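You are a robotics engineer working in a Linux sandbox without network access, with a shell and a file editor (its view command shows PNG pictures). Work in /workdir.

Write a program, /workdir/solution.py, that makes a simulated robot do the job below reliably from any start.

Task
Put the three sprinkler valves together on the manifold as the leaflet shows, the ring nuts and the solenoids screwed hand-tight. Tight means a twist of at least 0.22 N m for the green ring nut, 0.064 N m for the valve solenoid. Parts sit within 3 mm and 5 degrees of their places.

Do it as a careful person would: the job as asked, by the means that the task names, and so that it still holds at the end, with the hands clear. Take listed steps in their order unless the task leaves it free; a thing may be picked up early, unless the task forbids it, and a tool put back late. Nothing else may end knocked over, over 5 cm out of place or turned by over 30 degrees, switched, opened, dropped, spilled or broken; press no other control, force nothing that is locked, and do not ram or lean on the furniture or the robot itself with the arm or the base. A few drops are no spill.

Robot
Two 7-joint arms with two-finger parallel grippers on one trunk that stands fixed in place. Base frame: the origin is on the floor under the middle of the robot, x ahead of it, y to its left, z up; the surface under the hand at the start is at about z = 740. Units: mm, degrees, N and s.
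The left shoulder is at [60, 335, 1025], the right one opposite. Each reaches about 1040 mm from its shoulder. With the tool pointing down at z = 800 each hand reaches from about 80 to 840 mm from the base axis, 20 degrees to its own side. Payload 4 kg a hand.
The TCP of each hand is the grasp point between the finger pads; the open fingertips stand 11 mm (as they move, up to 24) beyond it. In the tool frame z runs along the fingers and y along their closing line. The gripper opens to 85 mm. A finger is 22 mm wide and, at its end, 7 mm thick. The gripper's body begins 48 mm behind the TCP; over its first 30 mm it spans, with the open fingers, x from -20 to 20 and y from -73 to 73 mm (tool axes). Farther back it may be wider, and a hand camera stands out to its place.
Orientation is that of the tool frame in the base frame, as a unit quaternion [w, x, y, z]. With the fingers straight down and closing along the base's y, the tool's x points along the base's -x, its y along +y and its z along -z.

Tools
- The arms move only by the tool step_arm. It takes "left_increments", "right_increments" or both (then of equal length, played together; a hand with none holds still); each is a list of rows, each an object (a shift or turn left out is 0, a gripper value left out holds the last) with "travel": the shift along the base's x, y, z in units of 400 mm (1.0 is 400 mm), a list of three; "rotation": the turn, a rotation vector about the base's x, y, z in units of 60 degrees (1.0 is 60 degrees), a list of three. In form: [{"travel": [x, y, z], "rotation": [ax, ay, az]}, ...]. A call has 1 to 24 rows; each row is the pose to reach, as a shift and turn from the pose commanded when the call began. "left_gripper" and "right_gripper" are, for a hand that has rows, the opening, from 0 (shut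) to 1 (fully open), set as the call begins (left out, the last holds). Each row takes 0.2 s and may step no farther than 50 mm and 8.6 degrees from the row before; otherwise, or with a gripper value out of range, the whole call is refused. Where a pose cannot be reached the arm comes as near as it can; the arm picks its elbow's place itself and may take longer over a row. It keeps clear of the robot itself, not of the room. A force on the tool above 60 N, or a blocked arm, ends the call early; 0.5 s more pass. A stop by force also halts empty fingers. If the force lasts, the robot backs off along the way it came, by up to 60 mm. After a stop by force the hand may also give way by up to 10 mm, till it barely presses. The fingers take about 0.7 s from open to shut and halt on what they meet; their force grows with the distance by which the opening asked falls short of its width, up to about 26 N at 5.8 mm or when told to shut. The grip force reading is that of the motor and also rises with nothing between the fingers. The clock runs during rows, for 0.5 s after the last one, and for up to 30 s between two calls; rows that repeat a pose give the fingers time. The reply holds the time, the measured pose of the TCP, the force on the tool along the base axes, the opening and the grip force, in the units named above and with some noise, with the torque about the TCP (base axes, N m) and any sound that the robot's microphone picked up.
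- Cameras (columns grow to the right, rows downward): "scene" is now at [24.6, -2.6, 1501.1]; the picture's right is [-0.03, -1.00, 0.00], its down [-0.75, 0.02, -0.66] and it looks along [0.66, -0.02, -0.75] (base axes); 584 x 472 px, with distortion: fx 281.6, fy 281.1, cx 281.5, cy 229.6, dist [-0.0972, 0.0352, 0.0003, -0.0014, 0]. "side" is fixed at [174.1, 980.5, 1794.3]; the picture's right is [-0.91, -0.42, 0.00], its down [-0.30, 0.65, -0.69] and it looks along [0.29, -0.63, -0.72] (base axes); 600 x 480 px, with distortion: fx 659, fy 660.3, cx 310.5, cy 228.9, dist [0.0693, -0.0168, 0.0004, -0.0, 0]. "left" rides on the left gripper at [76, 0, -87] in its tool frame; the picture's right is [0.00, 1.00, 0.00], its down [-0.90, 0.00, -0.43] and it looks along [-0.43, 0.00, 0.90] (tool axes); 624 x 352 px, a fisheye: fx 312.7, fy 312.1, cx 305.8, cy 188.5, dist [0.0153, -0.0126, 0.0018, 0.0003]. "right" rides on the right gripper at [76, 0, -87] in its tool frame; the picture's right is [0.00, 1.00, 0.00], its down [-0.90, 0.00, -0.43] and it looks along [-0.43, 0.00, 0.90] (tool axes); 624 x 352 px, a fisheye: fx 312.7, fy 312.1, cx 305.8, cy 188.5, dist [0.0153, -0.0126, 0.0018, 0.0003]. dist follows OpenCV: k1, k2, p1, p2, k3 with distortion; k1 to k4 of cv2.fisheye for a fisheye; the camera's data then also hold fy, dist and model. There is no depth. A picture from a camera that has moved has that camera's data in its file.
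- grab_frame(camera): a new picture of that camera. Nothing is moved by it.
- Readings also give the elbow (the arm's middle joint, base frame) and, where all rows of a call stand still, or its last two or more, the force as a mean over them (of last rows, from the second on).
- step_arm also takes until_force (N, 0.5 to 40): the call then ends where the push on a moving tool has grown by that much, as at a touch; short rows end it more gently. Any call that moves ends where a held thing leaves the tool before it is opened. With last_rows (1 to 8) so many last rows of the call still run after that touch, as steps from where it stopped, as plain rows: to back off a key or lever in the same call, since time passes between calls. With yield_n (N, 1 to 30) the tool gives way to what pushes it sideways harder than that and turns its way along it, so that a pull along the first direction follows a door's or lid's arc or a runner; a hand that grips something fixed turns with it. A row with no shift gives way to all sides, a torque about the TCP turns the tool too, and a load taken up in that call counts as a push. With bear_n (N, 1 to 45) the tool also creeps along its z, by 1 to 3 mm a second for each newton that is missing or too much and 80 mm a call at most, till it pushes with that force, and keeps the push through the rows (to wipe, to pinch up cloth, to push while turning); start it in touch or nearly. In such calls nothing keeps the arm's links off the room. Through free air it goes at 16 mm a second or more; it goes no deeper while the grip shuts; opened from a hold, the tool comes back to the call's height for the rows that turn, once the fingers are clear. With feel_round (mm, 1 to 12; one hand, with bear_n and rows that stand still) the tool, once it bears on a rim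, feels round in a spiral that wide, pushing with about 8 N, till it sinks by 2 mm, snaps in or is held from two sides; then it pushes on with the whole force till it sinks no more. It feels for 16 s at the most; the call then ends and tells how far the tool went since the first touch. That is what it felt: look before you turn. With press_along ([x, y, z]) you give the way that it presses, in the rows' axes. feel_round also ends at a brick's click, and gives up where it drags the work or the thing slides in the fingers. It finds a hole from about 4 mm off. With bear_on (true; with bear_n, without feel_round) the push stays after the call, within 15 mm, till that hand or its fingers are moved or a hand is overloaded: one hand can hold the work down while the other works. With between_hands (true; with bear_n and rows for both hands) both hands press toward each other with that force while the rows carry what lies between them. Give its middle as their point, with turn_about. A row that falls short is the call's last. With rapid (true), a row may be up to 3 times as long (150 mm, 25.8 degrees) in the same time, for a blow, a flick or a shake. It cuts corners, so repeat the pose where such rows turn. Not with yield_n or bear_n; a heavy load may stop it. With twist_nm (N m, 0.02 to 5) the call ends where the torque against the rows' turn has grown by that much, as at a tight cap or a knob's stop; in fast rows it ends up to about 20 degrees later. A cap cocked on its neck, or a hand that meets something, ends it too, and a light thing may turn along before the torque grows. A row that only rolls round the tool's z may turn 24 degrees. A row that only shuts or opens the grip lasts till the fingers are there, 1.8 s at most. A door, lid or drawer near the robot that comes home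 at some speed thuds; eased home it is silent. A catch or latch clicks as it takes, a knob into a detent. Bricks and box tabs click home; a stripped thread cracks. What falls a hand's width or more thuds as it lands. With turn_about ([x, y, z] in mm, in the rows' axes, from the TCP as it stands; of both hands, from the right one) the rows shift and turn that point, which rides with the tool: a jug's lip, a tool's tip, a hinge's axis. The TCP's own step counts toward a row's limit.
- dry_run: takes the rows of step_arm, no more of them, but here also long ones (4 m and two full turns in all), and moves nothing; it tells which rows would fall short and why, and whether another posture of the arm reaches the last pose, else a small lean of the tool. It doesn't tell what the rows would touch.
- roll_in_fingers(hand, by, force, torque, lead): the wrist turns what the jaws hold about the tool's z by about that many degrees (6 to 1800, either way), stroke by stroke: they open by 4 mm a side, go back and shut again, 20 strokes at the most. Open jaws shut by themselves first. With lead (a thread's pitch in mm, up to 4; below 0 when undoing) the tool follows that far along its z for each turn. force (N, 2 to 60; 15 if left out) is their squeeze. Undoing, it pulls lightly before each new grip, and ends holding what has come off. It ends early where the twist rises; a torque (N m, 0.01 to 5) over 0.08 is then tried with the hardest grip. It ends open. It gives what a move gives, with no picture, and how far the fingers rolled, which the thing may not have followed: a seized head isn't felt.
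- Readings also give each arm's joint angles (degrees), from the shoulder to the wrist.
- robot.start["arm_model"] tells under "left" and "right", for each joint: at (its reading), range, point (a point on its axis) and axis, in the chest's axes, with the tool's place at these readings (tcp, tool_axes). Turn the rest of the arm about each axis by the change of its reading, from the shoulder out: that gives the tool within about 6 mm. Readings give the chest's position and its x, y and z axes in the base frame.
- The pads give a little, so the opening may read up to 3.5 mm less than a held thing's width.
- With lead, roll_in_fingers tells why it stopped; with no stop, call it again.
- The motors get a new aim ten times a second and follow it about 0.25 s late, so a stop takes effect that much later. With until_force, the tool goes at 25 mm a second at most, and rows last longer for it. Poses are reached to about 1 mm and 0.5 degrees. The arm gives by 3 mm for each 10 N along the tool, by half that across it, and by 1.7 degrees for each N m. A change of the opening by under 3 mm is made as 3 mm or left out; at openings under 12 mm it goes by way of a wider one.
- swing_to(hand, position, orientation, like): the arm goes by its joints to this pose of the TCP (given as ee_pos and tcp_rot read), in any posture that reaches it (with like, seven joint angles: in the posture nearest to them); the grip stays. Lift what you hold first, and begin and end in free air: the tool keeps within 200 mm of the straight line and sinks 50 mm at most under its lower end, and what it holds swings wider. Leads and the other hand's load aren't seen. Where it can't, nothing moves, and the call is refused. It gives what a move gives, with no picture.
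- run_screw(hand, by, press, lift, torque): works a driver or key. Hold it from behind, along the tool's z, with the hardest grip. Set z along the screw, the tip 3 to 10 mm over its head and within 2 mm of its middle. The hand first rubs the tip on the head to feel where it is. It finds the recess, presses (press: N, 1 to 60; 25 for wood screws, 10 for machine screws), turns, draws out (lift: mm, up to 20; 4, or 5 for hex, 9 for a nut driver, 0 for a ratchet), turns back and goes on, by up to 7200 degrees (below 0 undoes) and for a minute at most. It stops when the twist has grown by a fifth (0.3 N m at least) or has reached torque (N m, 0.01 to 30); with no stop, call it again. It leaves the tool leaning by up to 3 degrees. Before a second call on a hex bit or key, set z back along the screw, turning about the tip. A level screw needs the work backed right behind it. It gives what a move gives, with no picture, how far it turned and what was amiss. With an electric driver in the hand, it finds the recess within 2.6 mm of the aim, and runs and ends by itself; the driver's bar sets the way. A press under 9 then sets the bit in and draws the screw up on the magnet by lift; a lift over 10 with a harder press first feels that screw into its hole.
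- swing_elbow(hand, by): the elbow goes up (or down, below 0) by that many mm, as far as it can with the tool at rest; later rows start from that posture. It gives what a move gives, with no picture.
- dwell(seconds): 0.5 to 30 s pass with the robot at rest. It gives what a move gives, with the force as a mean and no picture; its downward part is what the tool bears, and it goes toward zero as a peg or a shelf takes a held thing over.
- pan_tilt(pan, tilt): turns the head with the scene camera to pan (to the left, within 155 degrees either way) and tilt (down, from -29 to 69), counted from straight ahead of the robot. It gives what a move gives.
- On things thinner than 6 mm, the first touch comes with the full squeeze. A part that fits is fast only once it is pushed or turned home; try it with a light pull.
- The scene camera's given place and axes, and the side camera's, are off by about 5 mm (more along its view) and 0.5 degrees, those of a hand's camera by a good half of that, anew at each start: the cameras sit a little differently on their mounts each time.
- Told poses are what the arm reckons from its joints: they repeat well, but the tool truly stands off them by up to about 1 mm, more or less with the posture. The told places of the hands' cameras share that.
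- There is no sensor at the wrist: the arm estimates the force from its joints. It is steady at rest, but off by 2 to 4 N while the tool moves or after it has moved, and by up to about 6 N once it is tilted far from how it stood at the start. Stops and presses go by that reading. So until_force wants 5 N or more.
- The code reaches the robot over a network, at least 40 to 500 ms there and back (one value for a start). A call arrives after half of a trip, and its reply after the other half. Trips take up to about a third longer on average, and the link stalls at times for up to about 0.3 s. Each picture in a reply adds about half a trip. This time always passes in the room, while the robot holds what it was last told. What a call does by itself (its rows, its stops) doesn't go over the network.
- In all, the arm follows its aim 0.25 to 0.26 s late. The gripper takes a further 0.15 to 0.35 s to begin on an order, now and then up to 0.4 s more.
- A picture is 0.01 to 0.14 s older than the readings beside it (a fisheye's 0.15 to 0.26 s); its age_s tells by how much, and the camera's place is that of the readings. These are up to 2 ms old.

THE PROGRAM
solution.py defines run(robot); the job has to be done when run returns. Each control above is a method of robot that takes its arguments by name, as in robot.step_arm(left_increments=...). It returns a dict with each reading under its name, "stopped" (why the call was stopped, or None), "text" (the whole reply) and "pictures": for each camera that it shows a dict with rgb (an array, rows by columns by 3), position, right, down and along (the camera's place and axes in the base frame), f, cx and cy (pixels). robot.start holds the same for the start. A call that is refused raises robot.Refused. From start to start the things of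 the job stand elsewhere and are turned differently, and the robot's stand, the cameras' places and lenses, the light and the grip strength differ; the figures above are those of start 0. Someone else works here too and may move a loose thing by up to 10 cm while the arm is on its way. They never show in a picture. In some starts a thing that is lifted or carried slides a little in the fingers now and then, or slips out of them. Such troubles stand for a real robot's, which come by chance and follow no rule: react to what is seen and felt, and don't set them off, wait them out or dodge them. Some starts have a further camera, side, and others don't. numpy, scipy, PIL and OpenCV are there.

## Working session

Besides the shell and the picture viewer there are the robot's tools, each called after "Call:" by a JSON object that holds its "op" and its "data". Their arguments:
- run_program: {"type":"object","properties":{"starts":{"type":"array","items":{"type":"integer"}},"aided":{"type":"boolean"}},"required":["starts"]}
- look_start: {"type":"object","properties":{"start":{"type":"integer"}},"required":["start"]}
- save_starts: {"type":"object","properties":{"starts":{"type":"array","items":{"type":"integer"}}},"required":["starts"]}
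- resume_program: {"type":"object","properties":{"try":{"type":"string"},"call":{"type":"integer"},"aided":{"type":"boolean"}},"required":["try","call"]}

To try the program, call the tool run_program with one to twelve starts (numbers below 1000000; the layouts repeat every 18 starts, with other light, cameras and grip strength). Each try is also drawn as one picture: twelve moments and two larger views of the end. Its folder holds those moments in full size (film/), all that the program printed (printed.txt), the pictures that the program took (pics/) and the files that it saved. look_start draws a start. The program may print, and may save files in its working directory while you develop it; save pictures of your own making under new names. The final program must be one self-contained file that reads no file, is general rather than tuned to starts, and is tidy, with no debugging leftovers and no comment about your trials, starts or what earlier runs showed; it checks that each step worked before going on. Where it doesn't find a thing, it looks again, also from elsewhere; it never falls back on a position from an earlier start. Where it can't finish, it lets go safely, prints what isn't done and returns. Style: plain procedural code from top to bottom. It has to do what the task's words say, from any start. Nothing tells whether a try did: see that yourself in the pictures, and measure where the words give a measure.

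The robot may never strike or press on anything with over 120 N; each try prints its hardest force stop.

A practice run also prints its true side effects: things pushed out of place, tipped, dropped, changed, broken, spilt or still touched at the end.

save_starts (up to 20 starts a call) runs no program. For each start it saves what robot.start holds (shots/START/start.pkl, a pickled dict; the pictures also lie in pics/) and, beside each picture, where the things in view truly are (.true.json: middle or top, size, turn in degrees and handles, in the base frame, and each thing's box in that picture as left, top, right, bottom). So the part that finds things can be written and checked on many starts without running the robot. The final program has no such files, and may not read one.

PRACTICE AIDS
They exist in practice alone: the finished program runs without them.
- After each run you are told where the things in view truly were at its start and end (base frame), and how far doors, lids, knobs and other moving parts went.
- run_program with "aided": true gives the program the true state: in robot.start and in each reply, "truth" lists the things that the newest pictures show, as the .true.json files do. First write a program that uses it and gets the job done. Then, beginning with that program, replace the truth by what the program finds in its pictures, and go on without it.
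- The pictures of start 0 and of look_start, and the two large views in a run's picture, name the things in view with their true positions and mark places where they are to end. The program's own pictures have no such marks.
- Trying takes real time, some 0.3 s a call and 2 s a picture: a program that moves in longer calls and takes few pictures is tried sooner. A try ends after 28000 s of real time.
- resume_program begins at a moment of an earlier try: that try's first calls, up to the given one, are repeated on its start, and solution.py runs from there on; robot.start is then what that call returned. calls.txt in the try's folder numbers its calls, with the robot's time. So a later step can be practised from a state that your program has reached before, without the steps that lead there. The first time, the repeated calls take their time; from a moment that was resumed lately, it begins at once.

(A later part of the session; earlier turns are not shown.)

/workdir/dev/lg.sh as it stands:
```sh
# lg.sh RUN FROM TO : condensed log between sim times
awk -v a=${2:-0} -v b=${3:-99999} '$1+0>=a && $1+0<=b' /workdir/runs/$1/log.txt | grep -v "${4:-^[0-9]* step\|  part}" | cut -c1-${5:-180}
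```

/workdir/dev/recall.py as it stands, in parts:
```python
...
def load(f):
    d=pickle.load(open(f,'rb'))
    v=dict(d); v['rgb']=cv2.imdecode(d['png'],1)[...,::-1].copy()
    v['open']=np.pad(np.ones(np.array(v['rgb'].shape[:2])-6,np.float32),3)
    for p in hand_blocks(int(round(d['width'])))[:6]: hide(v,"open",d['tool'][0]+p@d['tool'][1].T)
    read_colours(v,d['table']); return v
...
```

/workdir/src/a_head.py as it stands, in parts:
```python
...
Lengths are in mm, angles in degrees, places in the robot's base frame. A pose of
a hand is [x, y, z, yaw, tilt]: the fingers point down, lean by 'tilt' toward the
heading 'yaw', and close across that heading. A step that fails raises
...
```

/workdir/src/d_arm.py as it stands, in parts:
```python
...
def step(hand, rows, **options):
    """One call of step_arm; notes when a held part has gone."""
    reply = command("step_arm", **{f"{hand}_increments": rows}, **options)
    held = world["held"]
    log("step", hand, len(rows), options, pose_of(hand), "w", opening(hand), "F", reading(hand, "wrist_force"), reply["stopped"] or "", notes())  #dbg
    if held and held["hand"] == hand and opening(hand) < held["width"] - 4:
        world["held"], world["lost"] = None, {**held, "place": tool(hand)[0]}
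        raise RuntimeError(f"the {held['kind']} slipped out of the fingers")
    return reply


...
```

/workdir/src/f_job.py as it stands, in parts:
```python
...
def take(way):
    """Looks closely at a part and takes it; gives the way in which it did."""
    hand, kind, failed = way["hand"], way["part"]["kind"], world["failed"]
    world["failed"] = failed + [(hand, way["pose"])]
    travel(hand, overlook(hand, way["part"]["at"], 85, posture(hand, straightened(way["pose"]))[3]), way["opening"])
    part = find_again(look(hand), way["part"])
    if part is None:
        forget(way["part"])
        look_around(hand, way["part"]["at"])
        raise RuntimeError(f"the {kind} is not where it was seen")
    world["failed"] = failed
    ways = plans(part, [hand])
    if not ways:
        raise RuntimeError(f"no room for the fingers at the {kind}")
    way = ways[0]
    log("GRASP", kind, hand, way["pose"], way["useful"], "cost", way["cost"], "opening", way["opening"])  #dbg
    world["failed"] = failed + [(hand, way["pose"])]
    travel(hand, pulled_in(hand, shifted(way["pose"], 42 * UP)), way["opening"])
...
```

Call:
{"op": "run_program", "data": {"starts": [118,119,120,121,122,123,124,125,127,128,130,133], "aided": true}}

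```text
start 118: the program ran to its end; ended at 1896 s after 806 calls; force stops 0; side effects: none; picture: runs/027_start118/film.png
truly, at the start (base frame, mm): sprinkler manifold middle [499.0, 110.0, 773.0], turned -92.0 degrees; valve diaphragm middle [300.0, 178.0, 753.0], turned 156.0 degrees; valve spring middle [501.0, 479.0, 749.0], turned 47.0 degrees; valve bonnet middle [370.0, -81.0, 756.0], turned 92.0 degrees; valve diaphragm middle [345.0, 366.0, 753.0], turned 79.0 degrees; valve spring middle [552.0, 363.0, 749.0], turned 133.0 degrees; valve bonnet middle [581.0, -270.0, 756.0], turned 39.0 degrees; valve diaphragm middle [581.0, 459.0, 753.0], turned 120.0 degrees; valve spring middle [628.0, 215.0, 749.0], turned -112.0 degrees; valve bonnet middle [576.0, -130.0, 756.0], turned 33.0 degrees; green ring nut middle [366.0, -299.0, 749.0], turned 36.0 degrees; valve solenoid middle [315.0, 295.0, 754.0], turned -102.0 degrees; green ring nut middle [443.0, -165.0, 749.0], turned -116.0 degrees; valve solenoid middle [607.0, 318.0, 754.0], turned 109.0 degrees; green ring nut middle [763.0, -143.0, 749.0], turned -158.0 degrees; valve solenoid middle [300.0, 11.0, 754.0], turned 122.0 degrees
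truly, at the end (base frame, mm): sprinkler manifold middle [500.0, 111.0, 773.0], turned -91.0 degrees; valve diaphragm middle [486.0, 111.0, 800.0], turned 156.0 degrees; valve spring middle [486.0, 111.0, 808.0], turned 4.0 degrees; valve bonnet middle [488.0, 206.0, 816.0], turned 122.0 degrees; valve diaphragm middle [488.0, 206.0, 800.0], turned 49.0 degrees; valve spring middle [488.0, 206.0, 808.0], turned 118.0 degrees; valve bonnet middle [483.0, 16.0, 816.0], turned 41.0 degrees; valve diaphragm middle [483.0, 16.0, 800.0], turned 73.0 degrees; valve spring middle [483.0, 16.0, 808.0], turned -133.0 degrees; valve bonnet middle [486.0, 111.0, 816.0], turned 48.0 degrees; green ring nut middle [485.0, 111.0, 805.0], turned -120.0 degrees; valve solenoid middle [483.0, 16.0, 849.0], turned -149.0 degrees; green ring nut middle [488.0, 206.0, 805.0], turned 88.0 degrees; valve solenoid middle [486.0, 111.0, 849.0], turned -94.0 degrees; green ring nut middle [483.0, 16.0, 805.0], turned -46.0 degrees; valve solenoid middle [488.0, 206.0, 849.0], turned 119.0 degrees
All three valves are built, and their ring nuts and solenoids are tight.

start 119: the program ran to its end; ended at 2034 s after 1040 calls; force stops 0; side effects: none; picture: runs/027_start119/film.png
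truly, at the start (base frame, mm): sprinkler manifold middle [635.0, 76.0, 773.0], turned -90.0 degrees; valve diaphragm middle [516.0, 374.0, 753.0], turned -128.0 degrees; valve spring middle [522.0, 145.0, 749.0], turned 71.0 degrees; valve bonnet middle [497.0, -120.0, 756.0], turned 64.0 degrees; valve diaphragm middle [871.0, 364.0, 753.0], turned -5.0 degrees; valve spring middle [641.0, 284.0, 749.0], turned -156.0 degrees; valve bonnet middle [579.0, -161.0, 756.0], turned -50.0 degrees; valve diaphragm middle [595.0, 487.0, 753.0], turned 79.0 degrees; valve spring middle [763.0, 174.0, 749.0], turned 82.0 degrees; valve bonnet middle [760.0, -152.0, 756.0], turned 158.0 degrees; green ring nut middle [454.0, -210.0, 749.0], turned 19.0 degrees; valve solenoid middle [455.0, 368.0, 754.0], turned 12.0 degrees; green ring nut middle [495.0, -346.0, 749.0], turned 15.0 degrees; valve solenoid middle [550.0, 292.0, 754.0], turned 180.0 degrees; green ring nut middle [593.0, -269.0, 749.0], turned 72.0 degrees; valve solenoid middle [762.0, -43.0, 754.0], turned -92.0 degrees
truly, at the end (base frame, mm): sprinkler manifold middle [644.0, 80.0, 773.0], turned -91.0 degrees; valve diaphragm middle [630.0, 175.0, 800.0], turned -162.0 degrees; valve spring middle [629.0, 81.0, 808.0], turned 72.0 degrees; valve bonnet middle [630.0, 175.0, 816.0], turned 99.0 degrees; valve diaphragm middle [628.0, -15.0, 800.0], turned -42.0 degrees; valve spring middle [630.0, 175.0, 808.0], turned -166.0 degrees; valve bonnet middle [630.0, 80.0, 816.0], turned -20.0 degrees; valve diaphragm middle [629.0, 80.0, 800.0], turned 34.0 degrees; valve spring middle [628.0, -15.0, 808.0], turned 53.0 degrees; valve bonnet middle [628.0, -15.0, 816.0], turned -170.0 degrees; green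 ring nut middle [629.0, 80.0, 805.0], turned -138.0 degrees; valve solenoid middle [630.0, 175.0, 849.0], turned -73.0 degrees; green ring nut middle [630.0, 175.0, 805.0], turned 67.0 degrees; valve solenoid middle [456.0, 60.0, 772.0], turned -132.0 degrees; green ring nut middle [628.0, -15.0, 805.0], turned -160.0 degrees; valve solenoid middle [630.0, 80.0, 849.0], turned -19.0 degrees
Giving up: no solenoid within reach
Not done: BEDS solenoid

start 120: the program ran to its end; ended at 1754 s after 844 calls; force stops 0; side effects: none; picture: runs/027_start120/film.png
truly, at the start (base frame, mm): sprinkler manifold middle [580.0, 200.0, 773.0], turned -90.0 degrees; valve diaphragm middle [859.0, 417.0, 753.0], turned 136.0 degrees; valve spring middle [585.0, 434.0, 749.0], turned -111.0 degrees; valve bonnet middle [672.0, -23.0, 756.0], turned -80.0 degrees; valve diaphragm middle [550.0, 608.0, 753.0], turned 9.0 degrees; valve spring middle [446.0, 487.0, 749.0], turned 178.0 degrees; valve bonnet middle [454.0, -155.0, 756.0], turned 114.0 degrees; valve diaphragm middle [739.0, 82.0, 753.0], turned -8.0 degrees; valve spring middle [687.0, 131.0, 749.0], turned -97.0 degrees; valve bonnet middle [662.0, -150.0, 756.0], turned -108.0 degrees; green ring nut middle [563.0, -151.0, 749.0], turned -86.0 degrees; valve solenoid middle [690.0, 346.0, 754.0], turned -75.0 degrees; green ring nut middle [548.0, -49.0, 749.0], turned -172.0 degrees; valve solenoid middle [453.0, -2.0, 754.0], turned -130.0 degrees; green ring nut middle [348.0, -81.0, 749.0], turned -166.0 degrees; valve solenoid middle [365.0, 20.0, 754.0], turned -60.0 degrees
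truly, at the end (base frame, mm): sprinkler manifold middle [583.0, 193.0, 773.0], turned -90.0 degrees; valve diaphragm middle [568.0, 287.0, 800.0], turned 152.0 degrees; valve spring middle [568.0, 192.0, 808.0], turned -141.0 degrees; valve bonnet middle [567.0, 193.0, 816.0], turned -64.0 degrees; valve diaphragm middle [568.0, 98.0, 800.0], turned -51.0 degrees; valve spring middle [568.0, 287.0, 808.0], turned 166.0 degrees; valve bonnet middle [568.0, 288.0, 816.0], turned 158.0 degrees; valve diaphragm middle [568.0, 192.0, 800.0], turned 81.0 degrees; valve spring middle [567.0, 97.0, 808.0], turned -4.0 degrees; valve bonnet middle [567.0, 98.0, 816.0], turned -79.0 degrees; green ring nut middle [568.0, 98.0, 805.0], turned 13.0 degrees; valve solenoid middle [567.0, 98.0, 849.0], turned -59.0 degrees; green ring nut middle [568.0, 288.0, 805.0], turned 36.0 degrees; valve solenoid middle [567.0, 193.0, 849.0], turned 134.0 degrees; green ring nut middle [568.0, 193.0, 805.0], turned 52.0 degrees; valve solenoid middle [568.0, 288.0, 849.0], turned -36.0 degrees
All three valves are built, and their ring nuts and solenoids are tight.

start 121: the program ran to its end; ended at 1850 s after 887 calls; force stops 0; side effects: none; picture: runs/027_start121/film.png
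truly, at the start (base frame, mm): sprinkler manifold middle [530.0, 200.0, 773.0], turned -90.0 degrees; valve diaphragm middle [557.0, 425.0, 753.0], turned -44.0 degrees; valve spring middle [657.0, 234.0, 749.0], turned -8.0 degrees; valve bonnet middle [339.0, 59.0, 756.0], turned -162.0 degrees; valve diaphragm middle [391.0, 354.0, 753.0], turned 26.0 degrees; valve spring middle [753.0, 406.0, 749.0], turned -128.0 degrees; valve bonnet middle [601.0, -31.0, 756.0], turned -161.0 degrees; valve diaphragm middle [505.0, 584.0, 753.0], turned 91.0 degrees; valve spring middle [432.0, 429.0, 749.0], turned -160.0 degrees; valve bonnet middle [644.0, -168.0, 756.0], turned 26.0 degrees; green ring nut middle [456.0, -6.0, 749.0], turned -118.0 degrees; valve solenoid middle [426.0, 485.0, 754.0], turned -105.0 degrees; green ring nut middle [472.0, -119.0, 749.0], turned 40.0 degrees; valve solenoid middle [420.0, 174.0, 754.0], turned 95.0 degrees; green ring nut middle [358.0, -63.0, 749.0], turned 80.0 degrees; valve solenoid middle [357.0, -144.0, 754.0], turned 122.0 degrees
truly, at the end (base frame, mm): sprinkler manifold middle [534.0, 193.0, 773.0], turned -90.0 degrees; valve diaphragm middle [518.0, 193.0, 800.0], turned -73.0 degrees; valve spring middle [519.0, 287.0, 808.0], turned -3.0 degrees; valve bonnet middle [519.0, 193.0, 816.0], turned -131.0 degrees; valve diaphragm middle [519.0, 288.0, 800.0], turned 19.0 degrees; valve spring middle [519.0, 98.0, 808.0], turned 138.0 degrees; valve bonnet middle [518.0, 288.0, 816.0], turned -130.0 degrees; valve diaphragm middle [519.0, 98.0, 800.0], turned 32.0 degrees; valve spring middle [518.0, 194.0, 808.0], turned 158.0 degrees; valve bonnet middle [519.0, 98.0, 816.0], turned -138.0 degrees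; green ring nut middle [519.0, 98.0, 805.0], turned 7.0 degrees; valve solenoid middle [519.0, 193.0, 849.0], turned 92.0 degrees; green ring nut middle [518.0, 288.0, 805.0], turned -100.0 degrees; valve solenoid middle [519.0, 98.0, 849.0], turned 154.0 degrees; green ring nut middle [519.0, 193.0, 805.0], turned -77.0 degrees; valve solenoid middle [518.0, 288.0, 849.0], turned -118.0 degrees
All three valves are built, and their ring nuts and solenoids are tight.

start 122: the program ran to its end; ended at 1728 s after 784 calls; force stops 0; side effects: none; picture: runs/027_start122/film.png
truly, at the start (base frame, mm): sprinkler manifold middle [651.0, 49.0, 773.0], turned -103.0 degrees; valve diaphragm middle [695.0, 346.0, 753.0], turned -115.0 degrees; valve spring middle [521.0, 283.0, 749.0], turned -173.0 degrees; valve bonnet middle [498.0, -55.0, 756.0], turned 96.0 degrees; valve diaphragm middle [760.0, 260.0, 753.0], turned 65.0 degrees; valve spring middle [603.0, 400.0, 749.0], turned -6.0 degrees; valve bonnet middle [728.0, -200.0, 756.0], turned -149.0 degrees; valve diaphragm middle [576.0, 276.0, 753.0], turned 174.0 degrees; valve spring middle [787.0, 412.0, 749.0], turned 143.0 degrees; valve bonnet middle [650.0, -168.0, 756.0], turned -35.0 degrees; green ring nut middle [541.0, -202.0, 749.0], turned -60.0 degrees; valve solenoid middle [556.0, 484.0, 754.0], turned 167.0 degrees; green ring nut middle [420.0, -47.0, 749.0], turned -96.0 degrees; valve solenoid middle [455.0, 418.0, 754.0], turned 55.0 degrees; green ring nut middle [429.0, -152.0, 749.0], turned 89.0 degrees; valve solenoid middle [401.0, 0.0, 754.0], turned 57.0 degrees
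truly, at the end (base frame, mm): sprinkler manifold middle [653.0, 44.0, 773.0], turned -103.0 degrees; valve diaphragm middle [660.0, 140.0, 800.0], turned -127.0 degrees; valve spring middle [660.0, 140.0, 808.0], turned -179.0 degrees; valve bonnet middle [660.0, 139.0, 816.0], turned 125.0 degrees; valve diaphragm middle [639.0, 47.0, 800.0], turned 51.0 degrees; valve spring middle [639.0, 48.0, 808.0], turned -38.0 degrees; valve bonnet middle [639.0, 47.0, 816.0], turned -104.0 degrees; valve diaphragm middle [617.0, -45.0, 800.0], turned 148.0 degrees; valve spring middle [618.0, -46.0, 808.0], turned 103.0 degrees; valve bonnet middle [617.0, -45.0, 816.0], turned -21.0 degrees; green ring nut middle [617.0, -45.0, 805.0], turned 99.0 degrees; valve solenoid middle [639.0, 47.0, 849.0], turned 121.0 degrees; green ring nut middle [639.0, 47.0, 805.0], turned 92.0 degrees; valve solenoid middle [660.0, 139.0, 849.0], turned -136.0 degrees; green ring nut middle [661.0, 140.0, 805.0], turned 96.0 degrees; valve solenoid middle [617.0, -45.0, 849.0], turned 35.0 degrees
All three valves are built, and their ring nuts and solenoids are tight.

start 123: the program ran to its end; ended at 1804 s after 862 calls; force stops 0; side effects: none; picture: runs/027_start123/film.png
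truly, at the start (base frame, mm): sprinkler manifold middle [439.0, 176.0, 773.0], turned -106.0 degrees; valve diaphragm middle [253.0, 481.0, 753.0], turned -104.0 degrees; valve spring middle [255.0, 384.0, 749.0], turned -20.0 degrees; valve bonnet middle [656.0, -161.0, 756.0], turned -127.0 degrees; valve diaphragm middle [534.0, 401.0, 753.0], turned -100.0 degrees; valve spring middle [269.0, 279.0, 749.0], turned -6.0 degrees; valve bonnet middle [289.0, -79.0, 756.0], turned -166.0 degrees; valve diaphragm middle [425.0, 454.0, 753.0], turned 179.0 degrees; valve spring middle [420.0, 543.0, 749.0], turned 113.0 degrees; valve bonnet middle [480.0, -221.0, 756.0], turned -96.0 degrees; green ring nut middle [265.0, -218.0, 749.0], turned -73.0 degrees; valve solenoid middle [227.0, 228.0, 754.0], turned 1.0 degrees; green ring nut middle [457.0, -96.0, 749.0], turned 15.0 degrees; valve solenoid middle [311.0, 484.0, 754.0], turned 120.0 degrees; green ring nut middle [577.0, -65.0, 749.0], turned -72.0 degrees; valve solenoid middle [233.0, 64.0, 754.0], turned -179.0 degrees
truly, at the end (base frame, mm): sprinkler manifold middle [439.0, 175.0, 773.0], turned -106.0 degrees; valve diaphragm middle [398.0, 88.0, 800.0], turned -167.0 degrees; valve spring middle [398.0, 88.0, 808.0], turned -83.0 degrees; valve bonnet middle [398.0, 88.0, 816.0], turned -112.0 degrees; valve diaphragm middle [451.0, 271.0, 800.0], turned -117.0 degrees; valve spring middle [424.0, 179.0, 808.0], turned -21.0 degrees; valve bonnet middle [451.0, 271.0, 816.0], turned -122.0 degrees; valve diaphragm middle [424.0, 180.0, 800.0], turned 131.0 degrees; valve spring middle [452.0, 271.0, 808.0], turned 66.0 degrees; valve bonnet middle [424.0, 180.0, 816.0], turned -21.0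 degrees; green ring nut middle [398.0, 88.0, 805.0], turned 133.0 degrees; valve solenoid middle [398.0, 88.0, 849.0], turned -134.0 degrees; green ring nut middle [451.0, 271.0, 805.0], turned -141.0 degrees; valve solenoid middle [451.0, 271.0, 849.0], turned -113.0 degrees; green ring nut middle [425.0, 180.0, 805.0], turned 102.0 degrees; valve solenoid middle [424.0, 180.0, 849.0], turned -97.0 degrees
All three valves are built, and their ring nuts and solenoids are tight.

start 124: the program ran to its end; ended at 1636 s after 754 calls; force stops 0; side effects: none; picture: runs/027_start124/film.png
truly, at the start (base frame, mm): sprinkler manifold middle [480.0, 200.0, 773.0], turned -90.0 degrees; valve diaphragm middle [562.0, 472.0, 753.0], turned 108.0 degrees; valve spring middle [555.0, 554.0, 749.0], turned 15.0 degrees; valve bonnet middle [613.0, 87.0, 756.0], turned 179.0 degrees; valve diaphragm middle [408.0, 422.0, 753.0], turned 172.0 degrees; valve spring middle [595.0, 288.0, 749.0], turned 178.0 degrees; valve bonnet middle [318.0, -26.0, 756.0], turned -40.0 degrees; valve diaphragm middle [329.0, 426.0, 753.0], turned 91.0 degrees; valve spring middle [265.0, 321.0, 749.0], turned -28.0 degrees; valve bonnet middle [589.0, -130.0, 756.0], turned -142.0 degrees; green ring nut middle [359.0, -218.0, 749.0], turned -23.0 degrees; valve solenoid middle [371.0, 525.0, 754.0], turned -122.0 degrees; green ring nut middle [403.0, -39.0, 749.0], turned -69.0 degrees; valve solenoid middle [255.0, -34.0, 754.0], turned 71.0 degrees; green ring nut middle [544.0, -26.0, 749.0], turned 165.0 degrees; valve solenoid middle [356.0, 64.0, 754.0], turned 23.0 degrees
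truly, at the end (base frame, mm): sprinkler manifold middle [479.0, 199.0, 773.0], turned -90.0 degrees; valve diaphragm middle [463.0, 199.0, 800.0], turned 77.0 degrees; valve spring middle [464.0, 294.0, 808.0], turned -16.0 degrees; valve bonnet middle [464.0, 199.0, 816.0], turned 179.0 degrees; valve diaphragm middle [464.0, 294.0, 800.0], turned 156.0 degrees; valve spring middle [464.0, 200.0, 808.0], turned 163.0 degrees; valve bonnet middle [463.0, 104.0, 816.0], turned -19.0 degrees; valve diaphragm middle [463.0, 104.0, 800.0], turned 46.0 degrees; valve spring middle [463.0, 104.0, 808.0], turned -44.0 degrees; valve bonnet middle [464.0, 294.0, 816.0], turned -112.0 degrees; green ring nut middle [463.0, 104.0, 805.0], turned 180.0 degrees; valve solenoid middle [463.0, 104.0, 849.0], turned 43.0 degrees; green ring nut middle [464.0, 199.0, 805.0], turned 134.0 degrees; valve solenoid middle [464.0, 199.0, 849.0], turned -86.0 degrees; green ring nut middle [464.0, 294.0, 805.0], turned 9.0 degrees; valve solenoid middle [464.0, 294.0, 849.0], turned -57.0 degrees
All three valves are built, and their ring nuts and solenoids are tight.

start 125: the program ran to its end; ended at 1807 s after 712 calls; force stops 0; side effects: none; picture: runs/027_start125/film.png
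truly, at the start (base frame, mm): sprinkler manifold middle [520.0, 265.0, 773.0], turned 110.0 degrees; valve diaphragm middle [400.0, 572.0, 753.0], turned 78.0 degrees; valve spring middle [288.0, 458.0, 749.0], turned -167.0 degrees; valve bonnet middle [418.0, -262.0, 756.0], turned -163.0 degrees; valve diaphragm middle [510.0, 479.0, 753.0], turned 29.0 degrees; valve spring middle [293.0, 370.0, 749.0], turned 158.0 degrees; valve bonnet middle [340.0, 48.0, 756.0], turned 67.0 degrees; valve diaphragm middle [655.0, 484.0, 753.0], turned -135.0 degrees; valve spring middle [340.0, 456.0, 749.0], turned 0.0 degrees; valve bonnet middle [571.0, 33.0, 756.0], turned -72.0 degrees; green ring nut middle [492.0, -167.0, 749.0], turned 173.0 degrees; valve solenoid middle [273.0, -59.0, 754.0], turned 19.0 degrees; green ring nut middle [461.0, 34.0, 749.0], turned 165.0 degrees; valve solenoid middle [257.0, 58.0, 754.0], turned 161.0 degrees; green ring nut middle [600.0, -80.0, 749.0], turned 4.0 degrees; valve solenoid middle [430.0, -90.0, 754.0], turned -66.0 degrees
truly, at the end (base frame, mm): sprinkler manifold middle [523.0, 264.0, 773.0], turned 109.0 degrees; valve diaphragm middle [537.0, 269.0, 800.0], turned 32.0 degrees; valve spring middle [538.0, 269.0, 808.0], turned 169.0 degrees; valve bonnet middle [506.0, 359.0, 816.0], turned -90.0 degrees; valve diaphragm middle [568.0, 180.0, 800.0], turned -17.0 degrees; valve spring middle [506.0, 359.0, 808.0], turned 139.0 degrees; valve bonnet middle [569.0, 179.0, 816.0], turned 97.0 degrees; valve diaphragm middle [506.0, 359.0, 800.0], turned -151.0 degrees; valve spring middle [568.0, 180.0, 808.0], turned -45.0 degrees; valve bonnet middle [537.0, 269.0, 816.0], turned -59.0 degrees; green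 ring nut middle [506.0, 359.0, 805.0], turned 31.0 degrees; valve solenoid middle [506.0, 359.0, 849.0], turned -14.0 degrees; green ring nut middle [568.0, 179.0, 805.0], turned -7.0 degrees; valve solenoid middle [537.0, 269.0, 849.0], turned -77.0 degrees; green ring nut middle [537.0, 269.0, 805.0], turned -141.0 degrees; valve solenoid middle [569.0, 179.0, 849.0], turned -42.0 degrees
All three valves are built, and their ring nuts and solenoids are tight.

start 127: the program ran to its end; ended at 1958 s after 821 calls; force stops 0; side effects: none; picture: runs/027_start127/film.png
truly, at the start (base frame, mm): sprinkler manifold middle [480.0, 200.0, 773.0], turned -90.0 degrees; valve diaphragm middle [422.0, 447.0, 753.0], turned 149.0 degrees; valve spring middle [621.0, 433.0, 749.0], turned -94.0 degrees; valve bonnet middle [708.0, -20.0, 756.0], turned 65.0 degrees; valve diaphragm middle [633.0, 188.0, 753.0], turned -148.0 degrees; valve spring middle [615.0, 270.0, 749.0], turned -152.0 degrees; valve bonnet middle [328.0, -157.0, 756.0], turned -97.0 degrees; valve diaphragm middle [631.0, 338.0, 753.0], turned 20.0 degrees; valve spring middle [350.0, 586.0, 749.0], turned 122.0 degrees; valve bonnet middle [354.0, -59.0, 756.0], turned 142.0 degrees; green ring nut middle [468.0, -222.0, 749.0], turned -71.0 degrees; valve solenoid middle [329.0, 327.0, 754.0], turned -51.0 degrees; green ring nut middle [444.0, -76.0, 749.0], turned -171.0 degrees; valve solenoid middle [268.0, 276.0, 754.0], turned 148.0 degrees; green ring nut middle [546.0, -129.0, 749.0], turned -90.0 degrees; valve solenoid middle [347.0, 94.0, 754.0], turned 85.0 degrees
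truly, at the end (base frame, mm): sprinkler manifold middle [483.0, 200.0, 773.0], turned -89.0 degrees; valve diaphragm middle [468.0, 200.0, 800.0], turned 119.0 degrees; valve spring middle [469.0, 105.0, 808.0], turned -137.0 degrees; valve bonnet middle [469.0, 105.0, 816.0], turned 50.0 degrees; valve diaphragm middle [469.0, 105.0, 800.0], turned -175.0 degrees; valve spring middle [467.0, 295.0, 808.0], turned -149.0 degrees; valve bonnet middle [468.0, 200.0, 816.0], turned -62.0 degrees; valve diaphragm middle [466.0, 296.0, 800.0], turned 6.0 degrees; valve spring middle [468.0, 201.0, 808.0], turned 67.0 degrees; valve bonnet middle [467.0, 295.0, 816.0], turned -172.0 degrees; green ring nut middle [469.0, 105.0, 805.0], turned 130.0 degrees; valve solenoid middle [467.0, 295.0, 849.0], turned 13.0 degrees; green ring nut middle [466.0, 295.0, 805.0], turned 31.0 degrees; valve solenoid middle [469.0, 105.0, 849.0], turned 43.0 degrees; green ring nut middle [468.0, 200.0, 805.0], turned 98.0 degrees; valve solenoid middle [468.0, 200.0, 849.0], turned -84.0 degrees
All three valves are built, and their ring nuts and solenoids are tight.

start 128: the program ran to its end; ended at 1916 s after 885 calls; force stops 0; side effects: none; picture: runs/027_start128/film.png
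truly, at the start (base frame, mm): sprinkler manifold middle [510.0, 94.0, 773.0], turned 87.0 degrees; valve diaphragm middle [415.0, 415.0, 753.0], turned 96.0 degrees; valve spring middle [421.0, 532.0, 749.0], turned 119.0 degrees; valve bonnet middle [403.0, -203.0, 756.0], turned 70.0 degrees; valve diaphragm middle [332.0, 266.0, 753.0], turned 168.0 degrees; valve spring middle [482.0, 300.0, 749.0], turned 53.0 degrees; valve bonnet middle [375.0, -87.0, 756.0], turned 175.0 degrees; valve diaphragm middle [586.0, 436.0, 753.0], turned -168.0 degrees; valve spring middle [443.0, 315.0, 749.0], turned 84.0 degrees; valve bonnet middle [654.0, -77.0, 756.0], turned -61.0 degrees; green ring nut middle [410.0, -293.0, 749.0], turned 84.0 degrees; valve solenoid middle [400.0, 353.0, 754.0], turned -25.0 degrees; green ring nut middle [572.0, -199.0, 749.0], turned 87.0 degrees; valve solenoid middle [346.0, 173.0, 754.0], turned 61.0 degrees; green ring nut middle [698.0, -228.0, 749.0], turned -97.0 degrees; valve solenoid middle [649.0, 24.0, 754.0], turned -166.0 degrees
truly, at the end (base frame, mm): sprinkler manifold middle [512.0, 92.0, 773.0], turned 86.0 degrees; valve diaphragm middle [533.0, 186.0, 800.0], turned 68.0 degrees; valve spring middle [519.0, -4.0, 808.0], turned 57.0 degrees; valve bonnet middle [521.0, -4.0, 816.0], turned 86.0 degrees; valve diaphragm middle [520.0, -4.0, 800.0], turned 138.0 degrees; valve spring middle [527.0, 90.0, 808.0], turned 23.0 degrees; valve bonnet middle [527.0, 90.0, 816.0], turned -156.0 degrees; valve diaphragm middle [527.0, 91.0, 800.0], turned 146.0 degrees; valve spring middle [534.0, 185.0, 808.0], turned 86.0 degrees; valve bonnet middle [534.0, 186.0, 816.0], turned -52.0 degrees; green ring nut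 middle [534.0, 185.0, 805.0], turned -32.0 degrees; valve solenoid middle [527.0, 90.0, 849.0], turned -158.0 degrees; green ring nut middle [527.0, 91.0, 805.0], turned -72.0 degrees; valve solenoid middle [534.0, 186.0, 849.0], turned 110.0 degrees; green ring nut middle [520.0, -4.0, 805.0], turned 116.0 degrees; valve solenoid middle [521.0, -4.0, 849.0], turned -174.0 degrees
All three valves are built, and their ring nuts and solenoids are tight.

start 130: the program ran to its end; ended at 1765 s after 781 calls; force stops 0; side effects: none; picture: runs/027_start130/film.png
truly, at the start (base frame, mm): sprinkler manifold middle [530.0, 150.0, 773.0], turned -90.0 degrees; valve diaphragm middle [411.0, 351.0, 753.0], turned -89.0 degrees; valve spring middle [678.0, 221.0, 749.0], turned 70.0 degrees; valve bonnet middle [460.0, -55.0, 756.0], turned 112.0 degrees; valve diaphragm middle [600.0, 394.0, 753.0], turned 80.0 degrees; valve spring middle [328.0, 302.0, 749.0], turned 48.0 degrees; valve bonnet middle [342.0, -4.0, 756.0], turned 137.0 degrees; valve diaphragm middle [748.0, 500.0, 753.0], turned -134.0 degrees; valve spring middle [658.0, 325.0, 749.0], turned 4.0 degrees; valve bonnet middle [645.0, -42.0, 756.0], turned -176.0 degrees; green ring nut middle [337.0, -228.0, 749.0], turned -113.0 degrees; valve solenoid middle [409.0, 503.0, 754.0], turned 171.0 degrees; green ring nut middle [463.0, -251.0, 749.0], turned 140.0 degrees; valve solenoid middle [425.0, 83.0, 754.0], turned -12.0 degrees; green ring nut middle [567.0, -136.0, 749.0], turned -138.0 degrees; valve solenoid middle [474.0, -147.0, 754.0], turned -43.0 degrees
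truly, at the end (base frame, mm): sprinkler manifold middle [530.0, 147.0, 773.0], turned -91.0 degrees; valve diaphragm middle [515.0, 148.0, 800.0], turned -120.0 degrees; valve spring middle [515.0, 147.0, 808.0], turned 141.0 degrees; valve bonnet middle [516.0, 242.0, 816.0], turned 141.0 degrees; valve diaphragm middle [516.0, 242.0, 800.0], turned 65.0 degrees; valve spring middle [514.0, 53.0, 808.0], turned 6.0 degrees; valve bonnet middle [514.0, 52.0, 816.0], turned 152.0 degrees; valve diaphragm middle [514.0, 53.0, 800.0], turned 176.0 degrees; valve spring middle [516.0, 242.0, 808.0], turned 2.0 degrees; valve bonnet middle [515.0, 147.0, 816.0], turned -162.0 degrees; green ring nut middle [515.0, 148.0, 805.0], turned 105.0 degrees; valve solenoid middle [515.0, 147.0, 849.0], turned 149.0 degrees; green ring nut middle [514.0, 53.0, 805.0], turned -3.0 degrees; valve solenoid middle [514.0, 52.0, 849.0], turned 69.0 degrees; green ring nut middle [516.0, 243.0, 805.0], turned 64.0 degrees; valve solenoid middle [516.0, 242.0, 849.0], turned 109.0 degrees
All three valves are built, and their ring nuts and solenoids are tight.

start 133: the program ran to its end; ended at 1797 s after 885 calls; force stops 0; side effects: none; picture: runs/027_start133/film.png
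truly, at the start (base frame, mm): sprinkler manifold middle [414.0, 148.0, 773.0], turned -93.0 degrees; valve diaphragm middle [446.0, 471.0, 753.0], turned 151.0 degrees; valve spring middle [589.0, 363.0, 749.0], turned 105.0 degrees; valve bonnet middle [501.0, -60.0, 756.0], turned 30.0 degrees; valve diaphragm middle [300.0, 369.0, 753.0], turned 107.0 degrees; valve spring middle [366.0, 451.0, 749.0], turned 50.0 degrees; valve bonnet middle [443.0, -262.0, 756.0], turned 164.0 degrees; valve diaphragm middle [231.0, 309.0, 753.0], turned 143.0 degrees; valve spring middle [726.0, 436.0, 749.0], turned 40.0 degrees; valve bonnet middle [475.0, 345.0, 756.0], turned -2.0 degrees; green ring nut middle [273.0, -228.0, 749.0], turned 82.0 degrees; valve solenoid middle [551.0, 150.0, 754.0], turned 93.0 degrees; green ring nut middle [439.0, -162.0, 749.0], turned 11.0 degrees; valve solenoid middle [207.0, -153.0, 754.0], turned 133.0 degrees; green ring nut middle [607.0, -104.0, 749.0], turned 66.0 degrees; valve solenoid middle [268.0, 29.0, 754.0], turned 22.0 degrees
truly, at the end (base frame, mm): sprinkler manifold middle [414.0, 149.0, 773.0], turned -94.0 degrees; valve diaphragm middle [406.0, 245.0, 800.0], turned 104.0 degrees; valve spring middle [400.0, 151.0, 808.0], turned 74.0 degrees; valve bonnet middle [406.0, 245.0, 816.0], turned 55.0 degrees; valve diaphragm middle [399.0, 150.0, 800.0], turned 62.0 degrees; valve spring middle [406.0, 245.0, 808.0], turned 20.0 degrees; valve bonnet middle [393.0, 55.0, 816.0], turned 179.0 degrees; valve diaphragm middle [393.0, 56.0, 800.0], turned 97.0 degrees; valve spring middle [392.0, 56.0, 808.0], turned 13.0 degrees; valve bonnet middle [399.0, 150.0, 816.0], turned -47.0 degrees; green ring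 nut middle [393.0, 55.0, 805.0], turned -73.0 degrees; valve solenoid middle [399.0, 150.0, 849.0], turned -75.0 degrees; green ring nut middle [399.0, 150.0, 805.0], turned -161.0 degrees; valve solenoid middle [406.0, 245.0, 849.0], turned 7.0 degrees; green ring nut middle [405.0, 245.0, 805.0], turned -91.0 degrees; valve solenoid middle [393.0, 55.0, 849.0], turned 172.0 degrees
All three valves are built, and their ring nuts and solenoids are tight.
```

```bash
cd /workdir; for r in runs/027_*; do echo "$r $(grep -c TROUBLE $r/log.txt): $(grep TROUBLE $r/log.txt | cut -d' ' -f1,3- | sed 's/the fingers//; s/the //g; s/slipped out of/SLIP/; s/is not where it was seen/moved/' | cut -c1-40 | tr '\n' ';')"; done; grep -n "TROUBLE\|=====" runs/027_start119/log.txt | tail -12
```

```text
runs/027_start118 2: 679  missed diaphragm;743 diaphragm moved;
runs/027_start119 8: 213  missed nut;230 nut moved;1551 solenoid SLIP ;1816 solenoid moved;1899 solenoid SLIP ;1942 no solenoid within reach;1982 no solenoid within reach;2023 no solenoid within reach;
runs/027_start120 9: 95  missed diaphragm;174 spring moved;654 no room for  at diaphragm;662 no room for  at diaphragm;670 no room for  at diaphragm;679 no room for  at diaphragm;688 no room for  at diaphragm;696 no room for  at diaphragm;705 no room for  at diaphragm;
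runs/027_start121 2: 712 spring does not go into its place;947 bonnet SLIP ;
runs/027_start122 0: 
runs/027_start123 1: 1178 nut SLIP ;
runs/027_start124 0: 
runs/027_start125 1: 722  missed spring;
runs/027_start127 3: 113  missed diaphragm;506 solenoid SLIP ;606 solenoid SLIP ;
runs/027_start128 2: 331  missed nut;1767 solenoid SLIP ;
runs/027_start130 1: 1330 solenoid SLIP ;
runs/027_start133 2: 372 solenoid SLIP ;1603 solenoid SLIP ;
764:1551 ===== build solenoid 1
867:1801 ===== build solenoid 2
877:1816 TROUBLE the solenoid is not where it was seen
878:1816 ===== build solenoid 2
914:1899 TROUBLE the solenoid slipped out of the fingers
915:1899 ===== build solenoid 2
937:1942 TROUBLE no solenoid within reach
938:1942 ===== build solenoid 2
956:1982 TROUBLE no solenoid within reach
957:1982 ===== build solenoid 2
975:2023 TROUBLE no solenoid within reach
976:2023 ===== withdraw
```

```bash
cd /workdir; sed -n 878,936p runs/027_start119/log.txt | grep -v "  part" | cut -c1-200; echo; bash dev/lg.sh runs/027_start120 630 730 "step\|  part" 170 | head -50
```

```text
1816 ===== build solenoid 2
1816 CHOICE solenoid [511.4 176.3 754. ] right [514.8 175.4 770.  345.    0. ] False 36.86
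1825 step left 22 {left_gripper: 1.00} [ 380.8  547.9 1039.4 -146.6   -0.3] w 85.10 F [ 2.2 -0.6  2.8]  
1827 step left 6 {left_gripper: 1.00} [ 350.7  569.9 1040.5 -141.2    0.3] w 85.10 F [ 0.7 -2.4  0.9]  
1832 step right 22 {right_gripper: 0.56} [ 576.3   45.1 1040.9  -48.7    0.5] w 47.10 F [-0.7  1.5 -0.8]  
1836 step right 17 {right_gripper: 0.56} [539.9 168.8 838.6 -14.7  -0.6] w 47.10 F [1.8 0.1 0.3]  
1836 VIEW 85 right
1836   guess solenoid [512.6 176.9 754. ] lean 90.00 share 0.34 fit 148.51
1836   guess solenoid [511.1 177.9 763.5] lean 0.00 share 0.31 fit 27.77
1836 measured solenoid [512.6 176.9 754. ] lean 90.00 -15.87 like 0.75 TRUTH d=[-2.62  0.07  5.  ] tilt 107
1836 GRASP solenoid right [524.6 173.5 770.  344.1   0. ] False cost 35.73 opening 47.60
1842 step right 8 {right_gripper: 0.56} [524.4 174.  811.9 -15.6  -0.1] w 47.10 F [-0.3 -1.   0.1]  
1847 step right 23 {until_force: 7} [524.6 173.1 770.3 -16.2  -0.1] w 47.10 F [-1.  -1.   0.4]  
1850 step right 4 {right_gripper: 0.00} [524.7 173.1 770.5 -16.2  -0.1] w 27.20 F [-0.9 -1.1  0.6]  
1851 step right 6 {} [524.8 173.3 800.3 -16.2   0.4] w 27.20 F [ 0.5  2.1 -1.8]  
1851 SET DOWN solenoid [462.3 249.  770.8 300.   -0.1] lean 90.00 (711.20, 0.06, 77.45, 244.60, 1148.37)
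1858 step right 12 {} [461.6 249.  790.7 -59.7  -0.4] w 27.20 F [ 1.6 -0.7 -0.7]  
1862 step right 17 {until_force: 7} [462.8 249.1 770.3 -60.3  -0. ] w 27.20 F [-1.4 -1.1  0.3] stopped in row 16 (right hand): the force on the tool changed by as much as was asked; the commanded pose
1864 step right 4 {right_gripper: 0.51} [462.8 249.1 770.3 -60.3  -0. ] w 42.80 F [-1.2 -0.9 -0.1]  
1865 step right 6 {} [462.9 249.4 800.3 -60.3  -0. ] w 42.80 F [-2.3 -1.1  0.5]  
1865 CHOICE solenoid [456. 260. 754.] right [463.3 247.4 768.1 300.  -38. ] True 22.17
1871 step right 8 {right_gripper: 0.56} [471.3 234.6 839.  -59.   -0.1] w 48.10 F [-1.2  1.5  0.2]  
1871 VIEW 86 right
1871   guess solenoid [454.8 263.6 754. ] lean 90.00 share 0.65 fit 261.83
1871   guess solenoid [455.7 263.3 763.5] lean 0.00 share 0.26 fit 35.15
1871 measured solenoid [454.8 263.6 754. ] lean 90.00 -60.15 like 0.93 TRUTH d=[ 0.24 -0.62  0.  ] tilt 90
1871 GRASP solenoid right [462.  251.  768.1 299.9 -38. ] True cost 22.15 opening 47.60
1878 step right 13 {right_gripper: 0.56} [462.  251.4 809.7 -60.  -37.9] w 48.10 F [ 0.  -1.4  0.8]  
1878 elbow right [ 407.9 -157.  1186.1] 1208.89
1885 step right 23 {until_force: 7} [462.3 250.6 767.8 -60.  -37.9] w 48.10 F [-1.3 -0.5  0.6]  
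1887 step right 4 {right_gripper: 0.00} [462.4 250.6 768.3 -60.3 -37.9] w 27.20 F [-3.  -1.3 -0.6]  
1889 step right 6 {} [462.4 250.1 797.9 -60.3 -37.9] w 27.20 F [-0.1 -0.6  0.9]  
1889 holder way right -60.00 110 -37.91 (512.41, 65.14, 60.03, 145.29, 1251.55)
1895 step right 22 {} [ 476.7  135.5  824.1 -155.2   -0.2] w 27.20 F [-0.1 -0.9 -2. ]  
1895 elbow right [ 221.1  -10.  1245.9] 1268.05
1899 step right 24 {} [ 472.9   52.5  823.4 -226.7    0. ] w 0.00 F [-1.   1.8 -0.3] stopped in row 10 (right hand): the held thing left the tool; the commanded pose is now the measured one 
1899 TROUBLE the solenoid slipped out of the fingers
1899 ===== build solenoid 2
1901 step right 7 {} [ 472.8   52.2  863.7 -226.7    0. ] w 0.00 F [-0.1 -0.1 -1.4]  
1901 elbow right [ 205.  -49. 1303.] 1327.69
1908 step right 23 {right_gripper: 1.00} [ 487.9   66.4 1010.1 -136.9    0.1] w 85.10 F [-0.6  0.2 -0.1]  
1908 VIEW 87 right
1914 step right 21 {right_gripper: 1.00} [ 379.9 -219.3 1059.3 -125.1   -0.1] w 85.10 F [ 0.6 -0.5 -0.6]  
1914 VIEW 88 right
1918 step right 16 {right_gripper: 1.00} [ 619.9 -170.3 1060.6 -128.6  -22.2] w 85.10 F [-2.1 -3.   1.3]  
1918 VIEW 89 right
1922 step right 15 {right_gripper: 1.00} [ 620.  -369.6 1040.3 -183.4    0.2] w 85.10 F [0.  0.1 0.1]  
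1927 step left 22 {left_gripper: 1.00} [ 399.4  129.5 1059.6 -175.9    0.1] w 85.10 F [0.5 0.3 2.5]  
1928 step left 4 {left_gripper: 1.00} [ 400.5  130.8 1060.7 -176.2   -0.3] w 85.10 F [0.1 0.6 2.3]  
1928 VIEW 90 left
1932 step left 15 {left_gripper: 1.00} [ 600.5  129.8 1060.4 -165.7  -21.6] w 85.10 F [0.3 0.3 1.8]  
1932 VIEW 91 left
1937 step left 19 {left_gripper: 1.00} [ 619.1  440.2 1059.2 -134.5  -22.1] w 85.10 F [ 0.4 -0.1  3.2]  
1937 VIEW 92 left
1942 step left 16 {left_gripper: 1.00} [ 400.3  469.5 1059.8 -123.3    0.1] w 85.10 F [-0.2 -1.1  3.3]  
1942 VIEW 93 left
1942 fixture manifold {at: [630.  80.   0.], yaw: 268, fit: 0.73} {at: [630.  80.   0.], yaw: 270.00, fit: 0.82}
1942 fixture holder {at: [466. 100.   0.], yaw: 92, fit: 0.82} {at: [466. 102.   0.], yaw: 91.00, fit: 0.87}
awk: fatal: cannot open file `/workdir/runs/runs/027_start120/log.txt' for reading: No such file or directory
```

```bash
cd /workdir; bash dev/lg.sh 027_start120 640 740 "step\|  part" 170 | awk 'NR<=12 || NR>34' | head -40; python3 - <<'E'
exec(open('/workdir/dev/ups.py').read().split("\nif __name__")[0])
import pickle
ims=[]
for r,n in (('027_start119',87),('027_start119',90)):
    d=pickle.load(open(f'/workdir/runs/{r}/view{n:03d}.pkl','rb'))
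    ims.append(cv2.imdecode(d['png'],1))
import glob
for f in sorted(glob.glob('/workdir/runs/027_start120/view*.pkl')):
    d=pickle.load(open(f,'rb'))
    if 650<d['clock']<660 : ims.append(cv2.imdecode(d['png'],1)); print(f)
    if 705<d['clock']<730 and len(ims)<4: ims.append(cv2.imdecode(d['png'],1)); print(f)
while len(ims)<4: ims.append(0*ims[0])
cv2.imwrite('/workdir/dev/m1.png',np.vstack([np.hstack(ims[:2]),np.hstack(ims[2:4])]))
E
```

```text
644 VIEW 40 left
644 manifold {at: [570.5 196.1   0. ], yaw: -88.63, fit: 0.66}
644 on valve 0 solenoid [568.2 292.  848.5] [0.04 0.96 0.  ] share 0.68
644 on valve 1 valve [568.7 197.  795.4] [-1.78  0.86  0.  ] share 0.66
644 on valve 2 valve [571.1 101.  795.4] [-1.63 -0.12  0.  ] share 0.43
644 ===== build diaphragm 1
644 CHOICE diaphragm [688.6  92.3 753. ] left [688.6  92.3 780.5  15.    0. ] True 7.41
654 VIEW 41 left
654   guess diaphragm [688.7  91.8 753. ] lean 0.00 share 0.89 fit 193.50
654   guess diaphragm [685.7  91.9 757. ] lean 45.00 share 0.30 fit 68.89
654   guess diaphragm [690.5  90.  753.1] lean 131.00 share 0.33 fit 63.92
654 measured diaphragm [688.7  91.8 753. ] lean 0.00 0.00 like 0.71 TRUTH d=[ 0.27 -0.8   0.  ] tilt 0
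679   guess diaphragm [690.9  90.3 753.1] lean 131.00 share 0.40 fit 58.93
679 measured diaphragm [688.6  91.2 753. ] lean 0.00 0.00 like 0.68 TRUTH d=[ 0.35 -0.21  0.  ] tilt 0
679 TROUBLE no room for the fingers at the diaphragm
679 ===== build diaphragm 1
684 CHOICE diaphragm [688.6  92.3 753. ] left [688.6  92.3 780.5  15.    0. ] True 6.89
688 VIEW 45 left
688   guess diaphragm [689.   91.4 753. ] lean 0.00 share 0.88 fit 197.88
688   guess diaphragm [685.7  91.  757. ] lean 45.00 share 0.33 fit 70.39
688   guess diaphragm [690.6  89.4 753.1] lean 131.00 share 0.34 fit 64.17
688 measured diaphragm [689.   91.4 753. ] lean 0.00 0.00 like 0.73 TRUTH d=[ 0.02 -0.39  0.  ] tilt 0
688 TROUBLE no room for the fingers at the diaphragm
688 ===== build diaphragm 1
693 CHOICE diaphragm [688.6  92.3 753. ] left [688.6  92.3 780.5  15.    0. ] True 7.89
696 VIEW 46 left
696   guess diaphragm [688.5  91.2 753. ] lean 0.00 share 0.93 fit 188.18
696   guess diaphragm [685.2  90.7 757. ] lean 45.00 share 0.32 fit 69.14
696   guess diaphragm [690.5  89.7 753.1] lean 131.00 share 0.38 fit 59.75
696 measured diaphragm [688.5  91.2 753. ] lean 0.00 0.00 like 0.69 TRUTH d=[ 0.52 -0.18  0.  ] tilt 0
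696 TROUBLE no room for the fingers at the diaphragm
696 ===== build diaphragm 1
702 CHOICE diaphragm [688.6  92.3 753. ] left [688.6  92.3 780.5  15.    0. ] True 7.89
705 VIEW 47 left
705   guess diaphragm [688.7  91.3 753. ] lean 0.00 share 0.93 fit 191.13
705   guess diaphragm [686.   90.3 757. ] lean 45.00 share 0.32 fit 64.88
705   guess diaphragm [690.7  89.8 753.1] lean 131.00 share 0.37 fit 61.10
705 measured diaphragm [688.7  91.3 753. ] lean 0.00 0.00 like 0.70 TRUTH d=[ 0.29 -0.25  0.  ] tilt 0
705 TROUBLE no room for the fingers at the diaphragm
705 ===== build diaphragm 1
/workdir/runs/027_start120/view041.pkl
/workdir/runs/027_start120/view048.pkl
```

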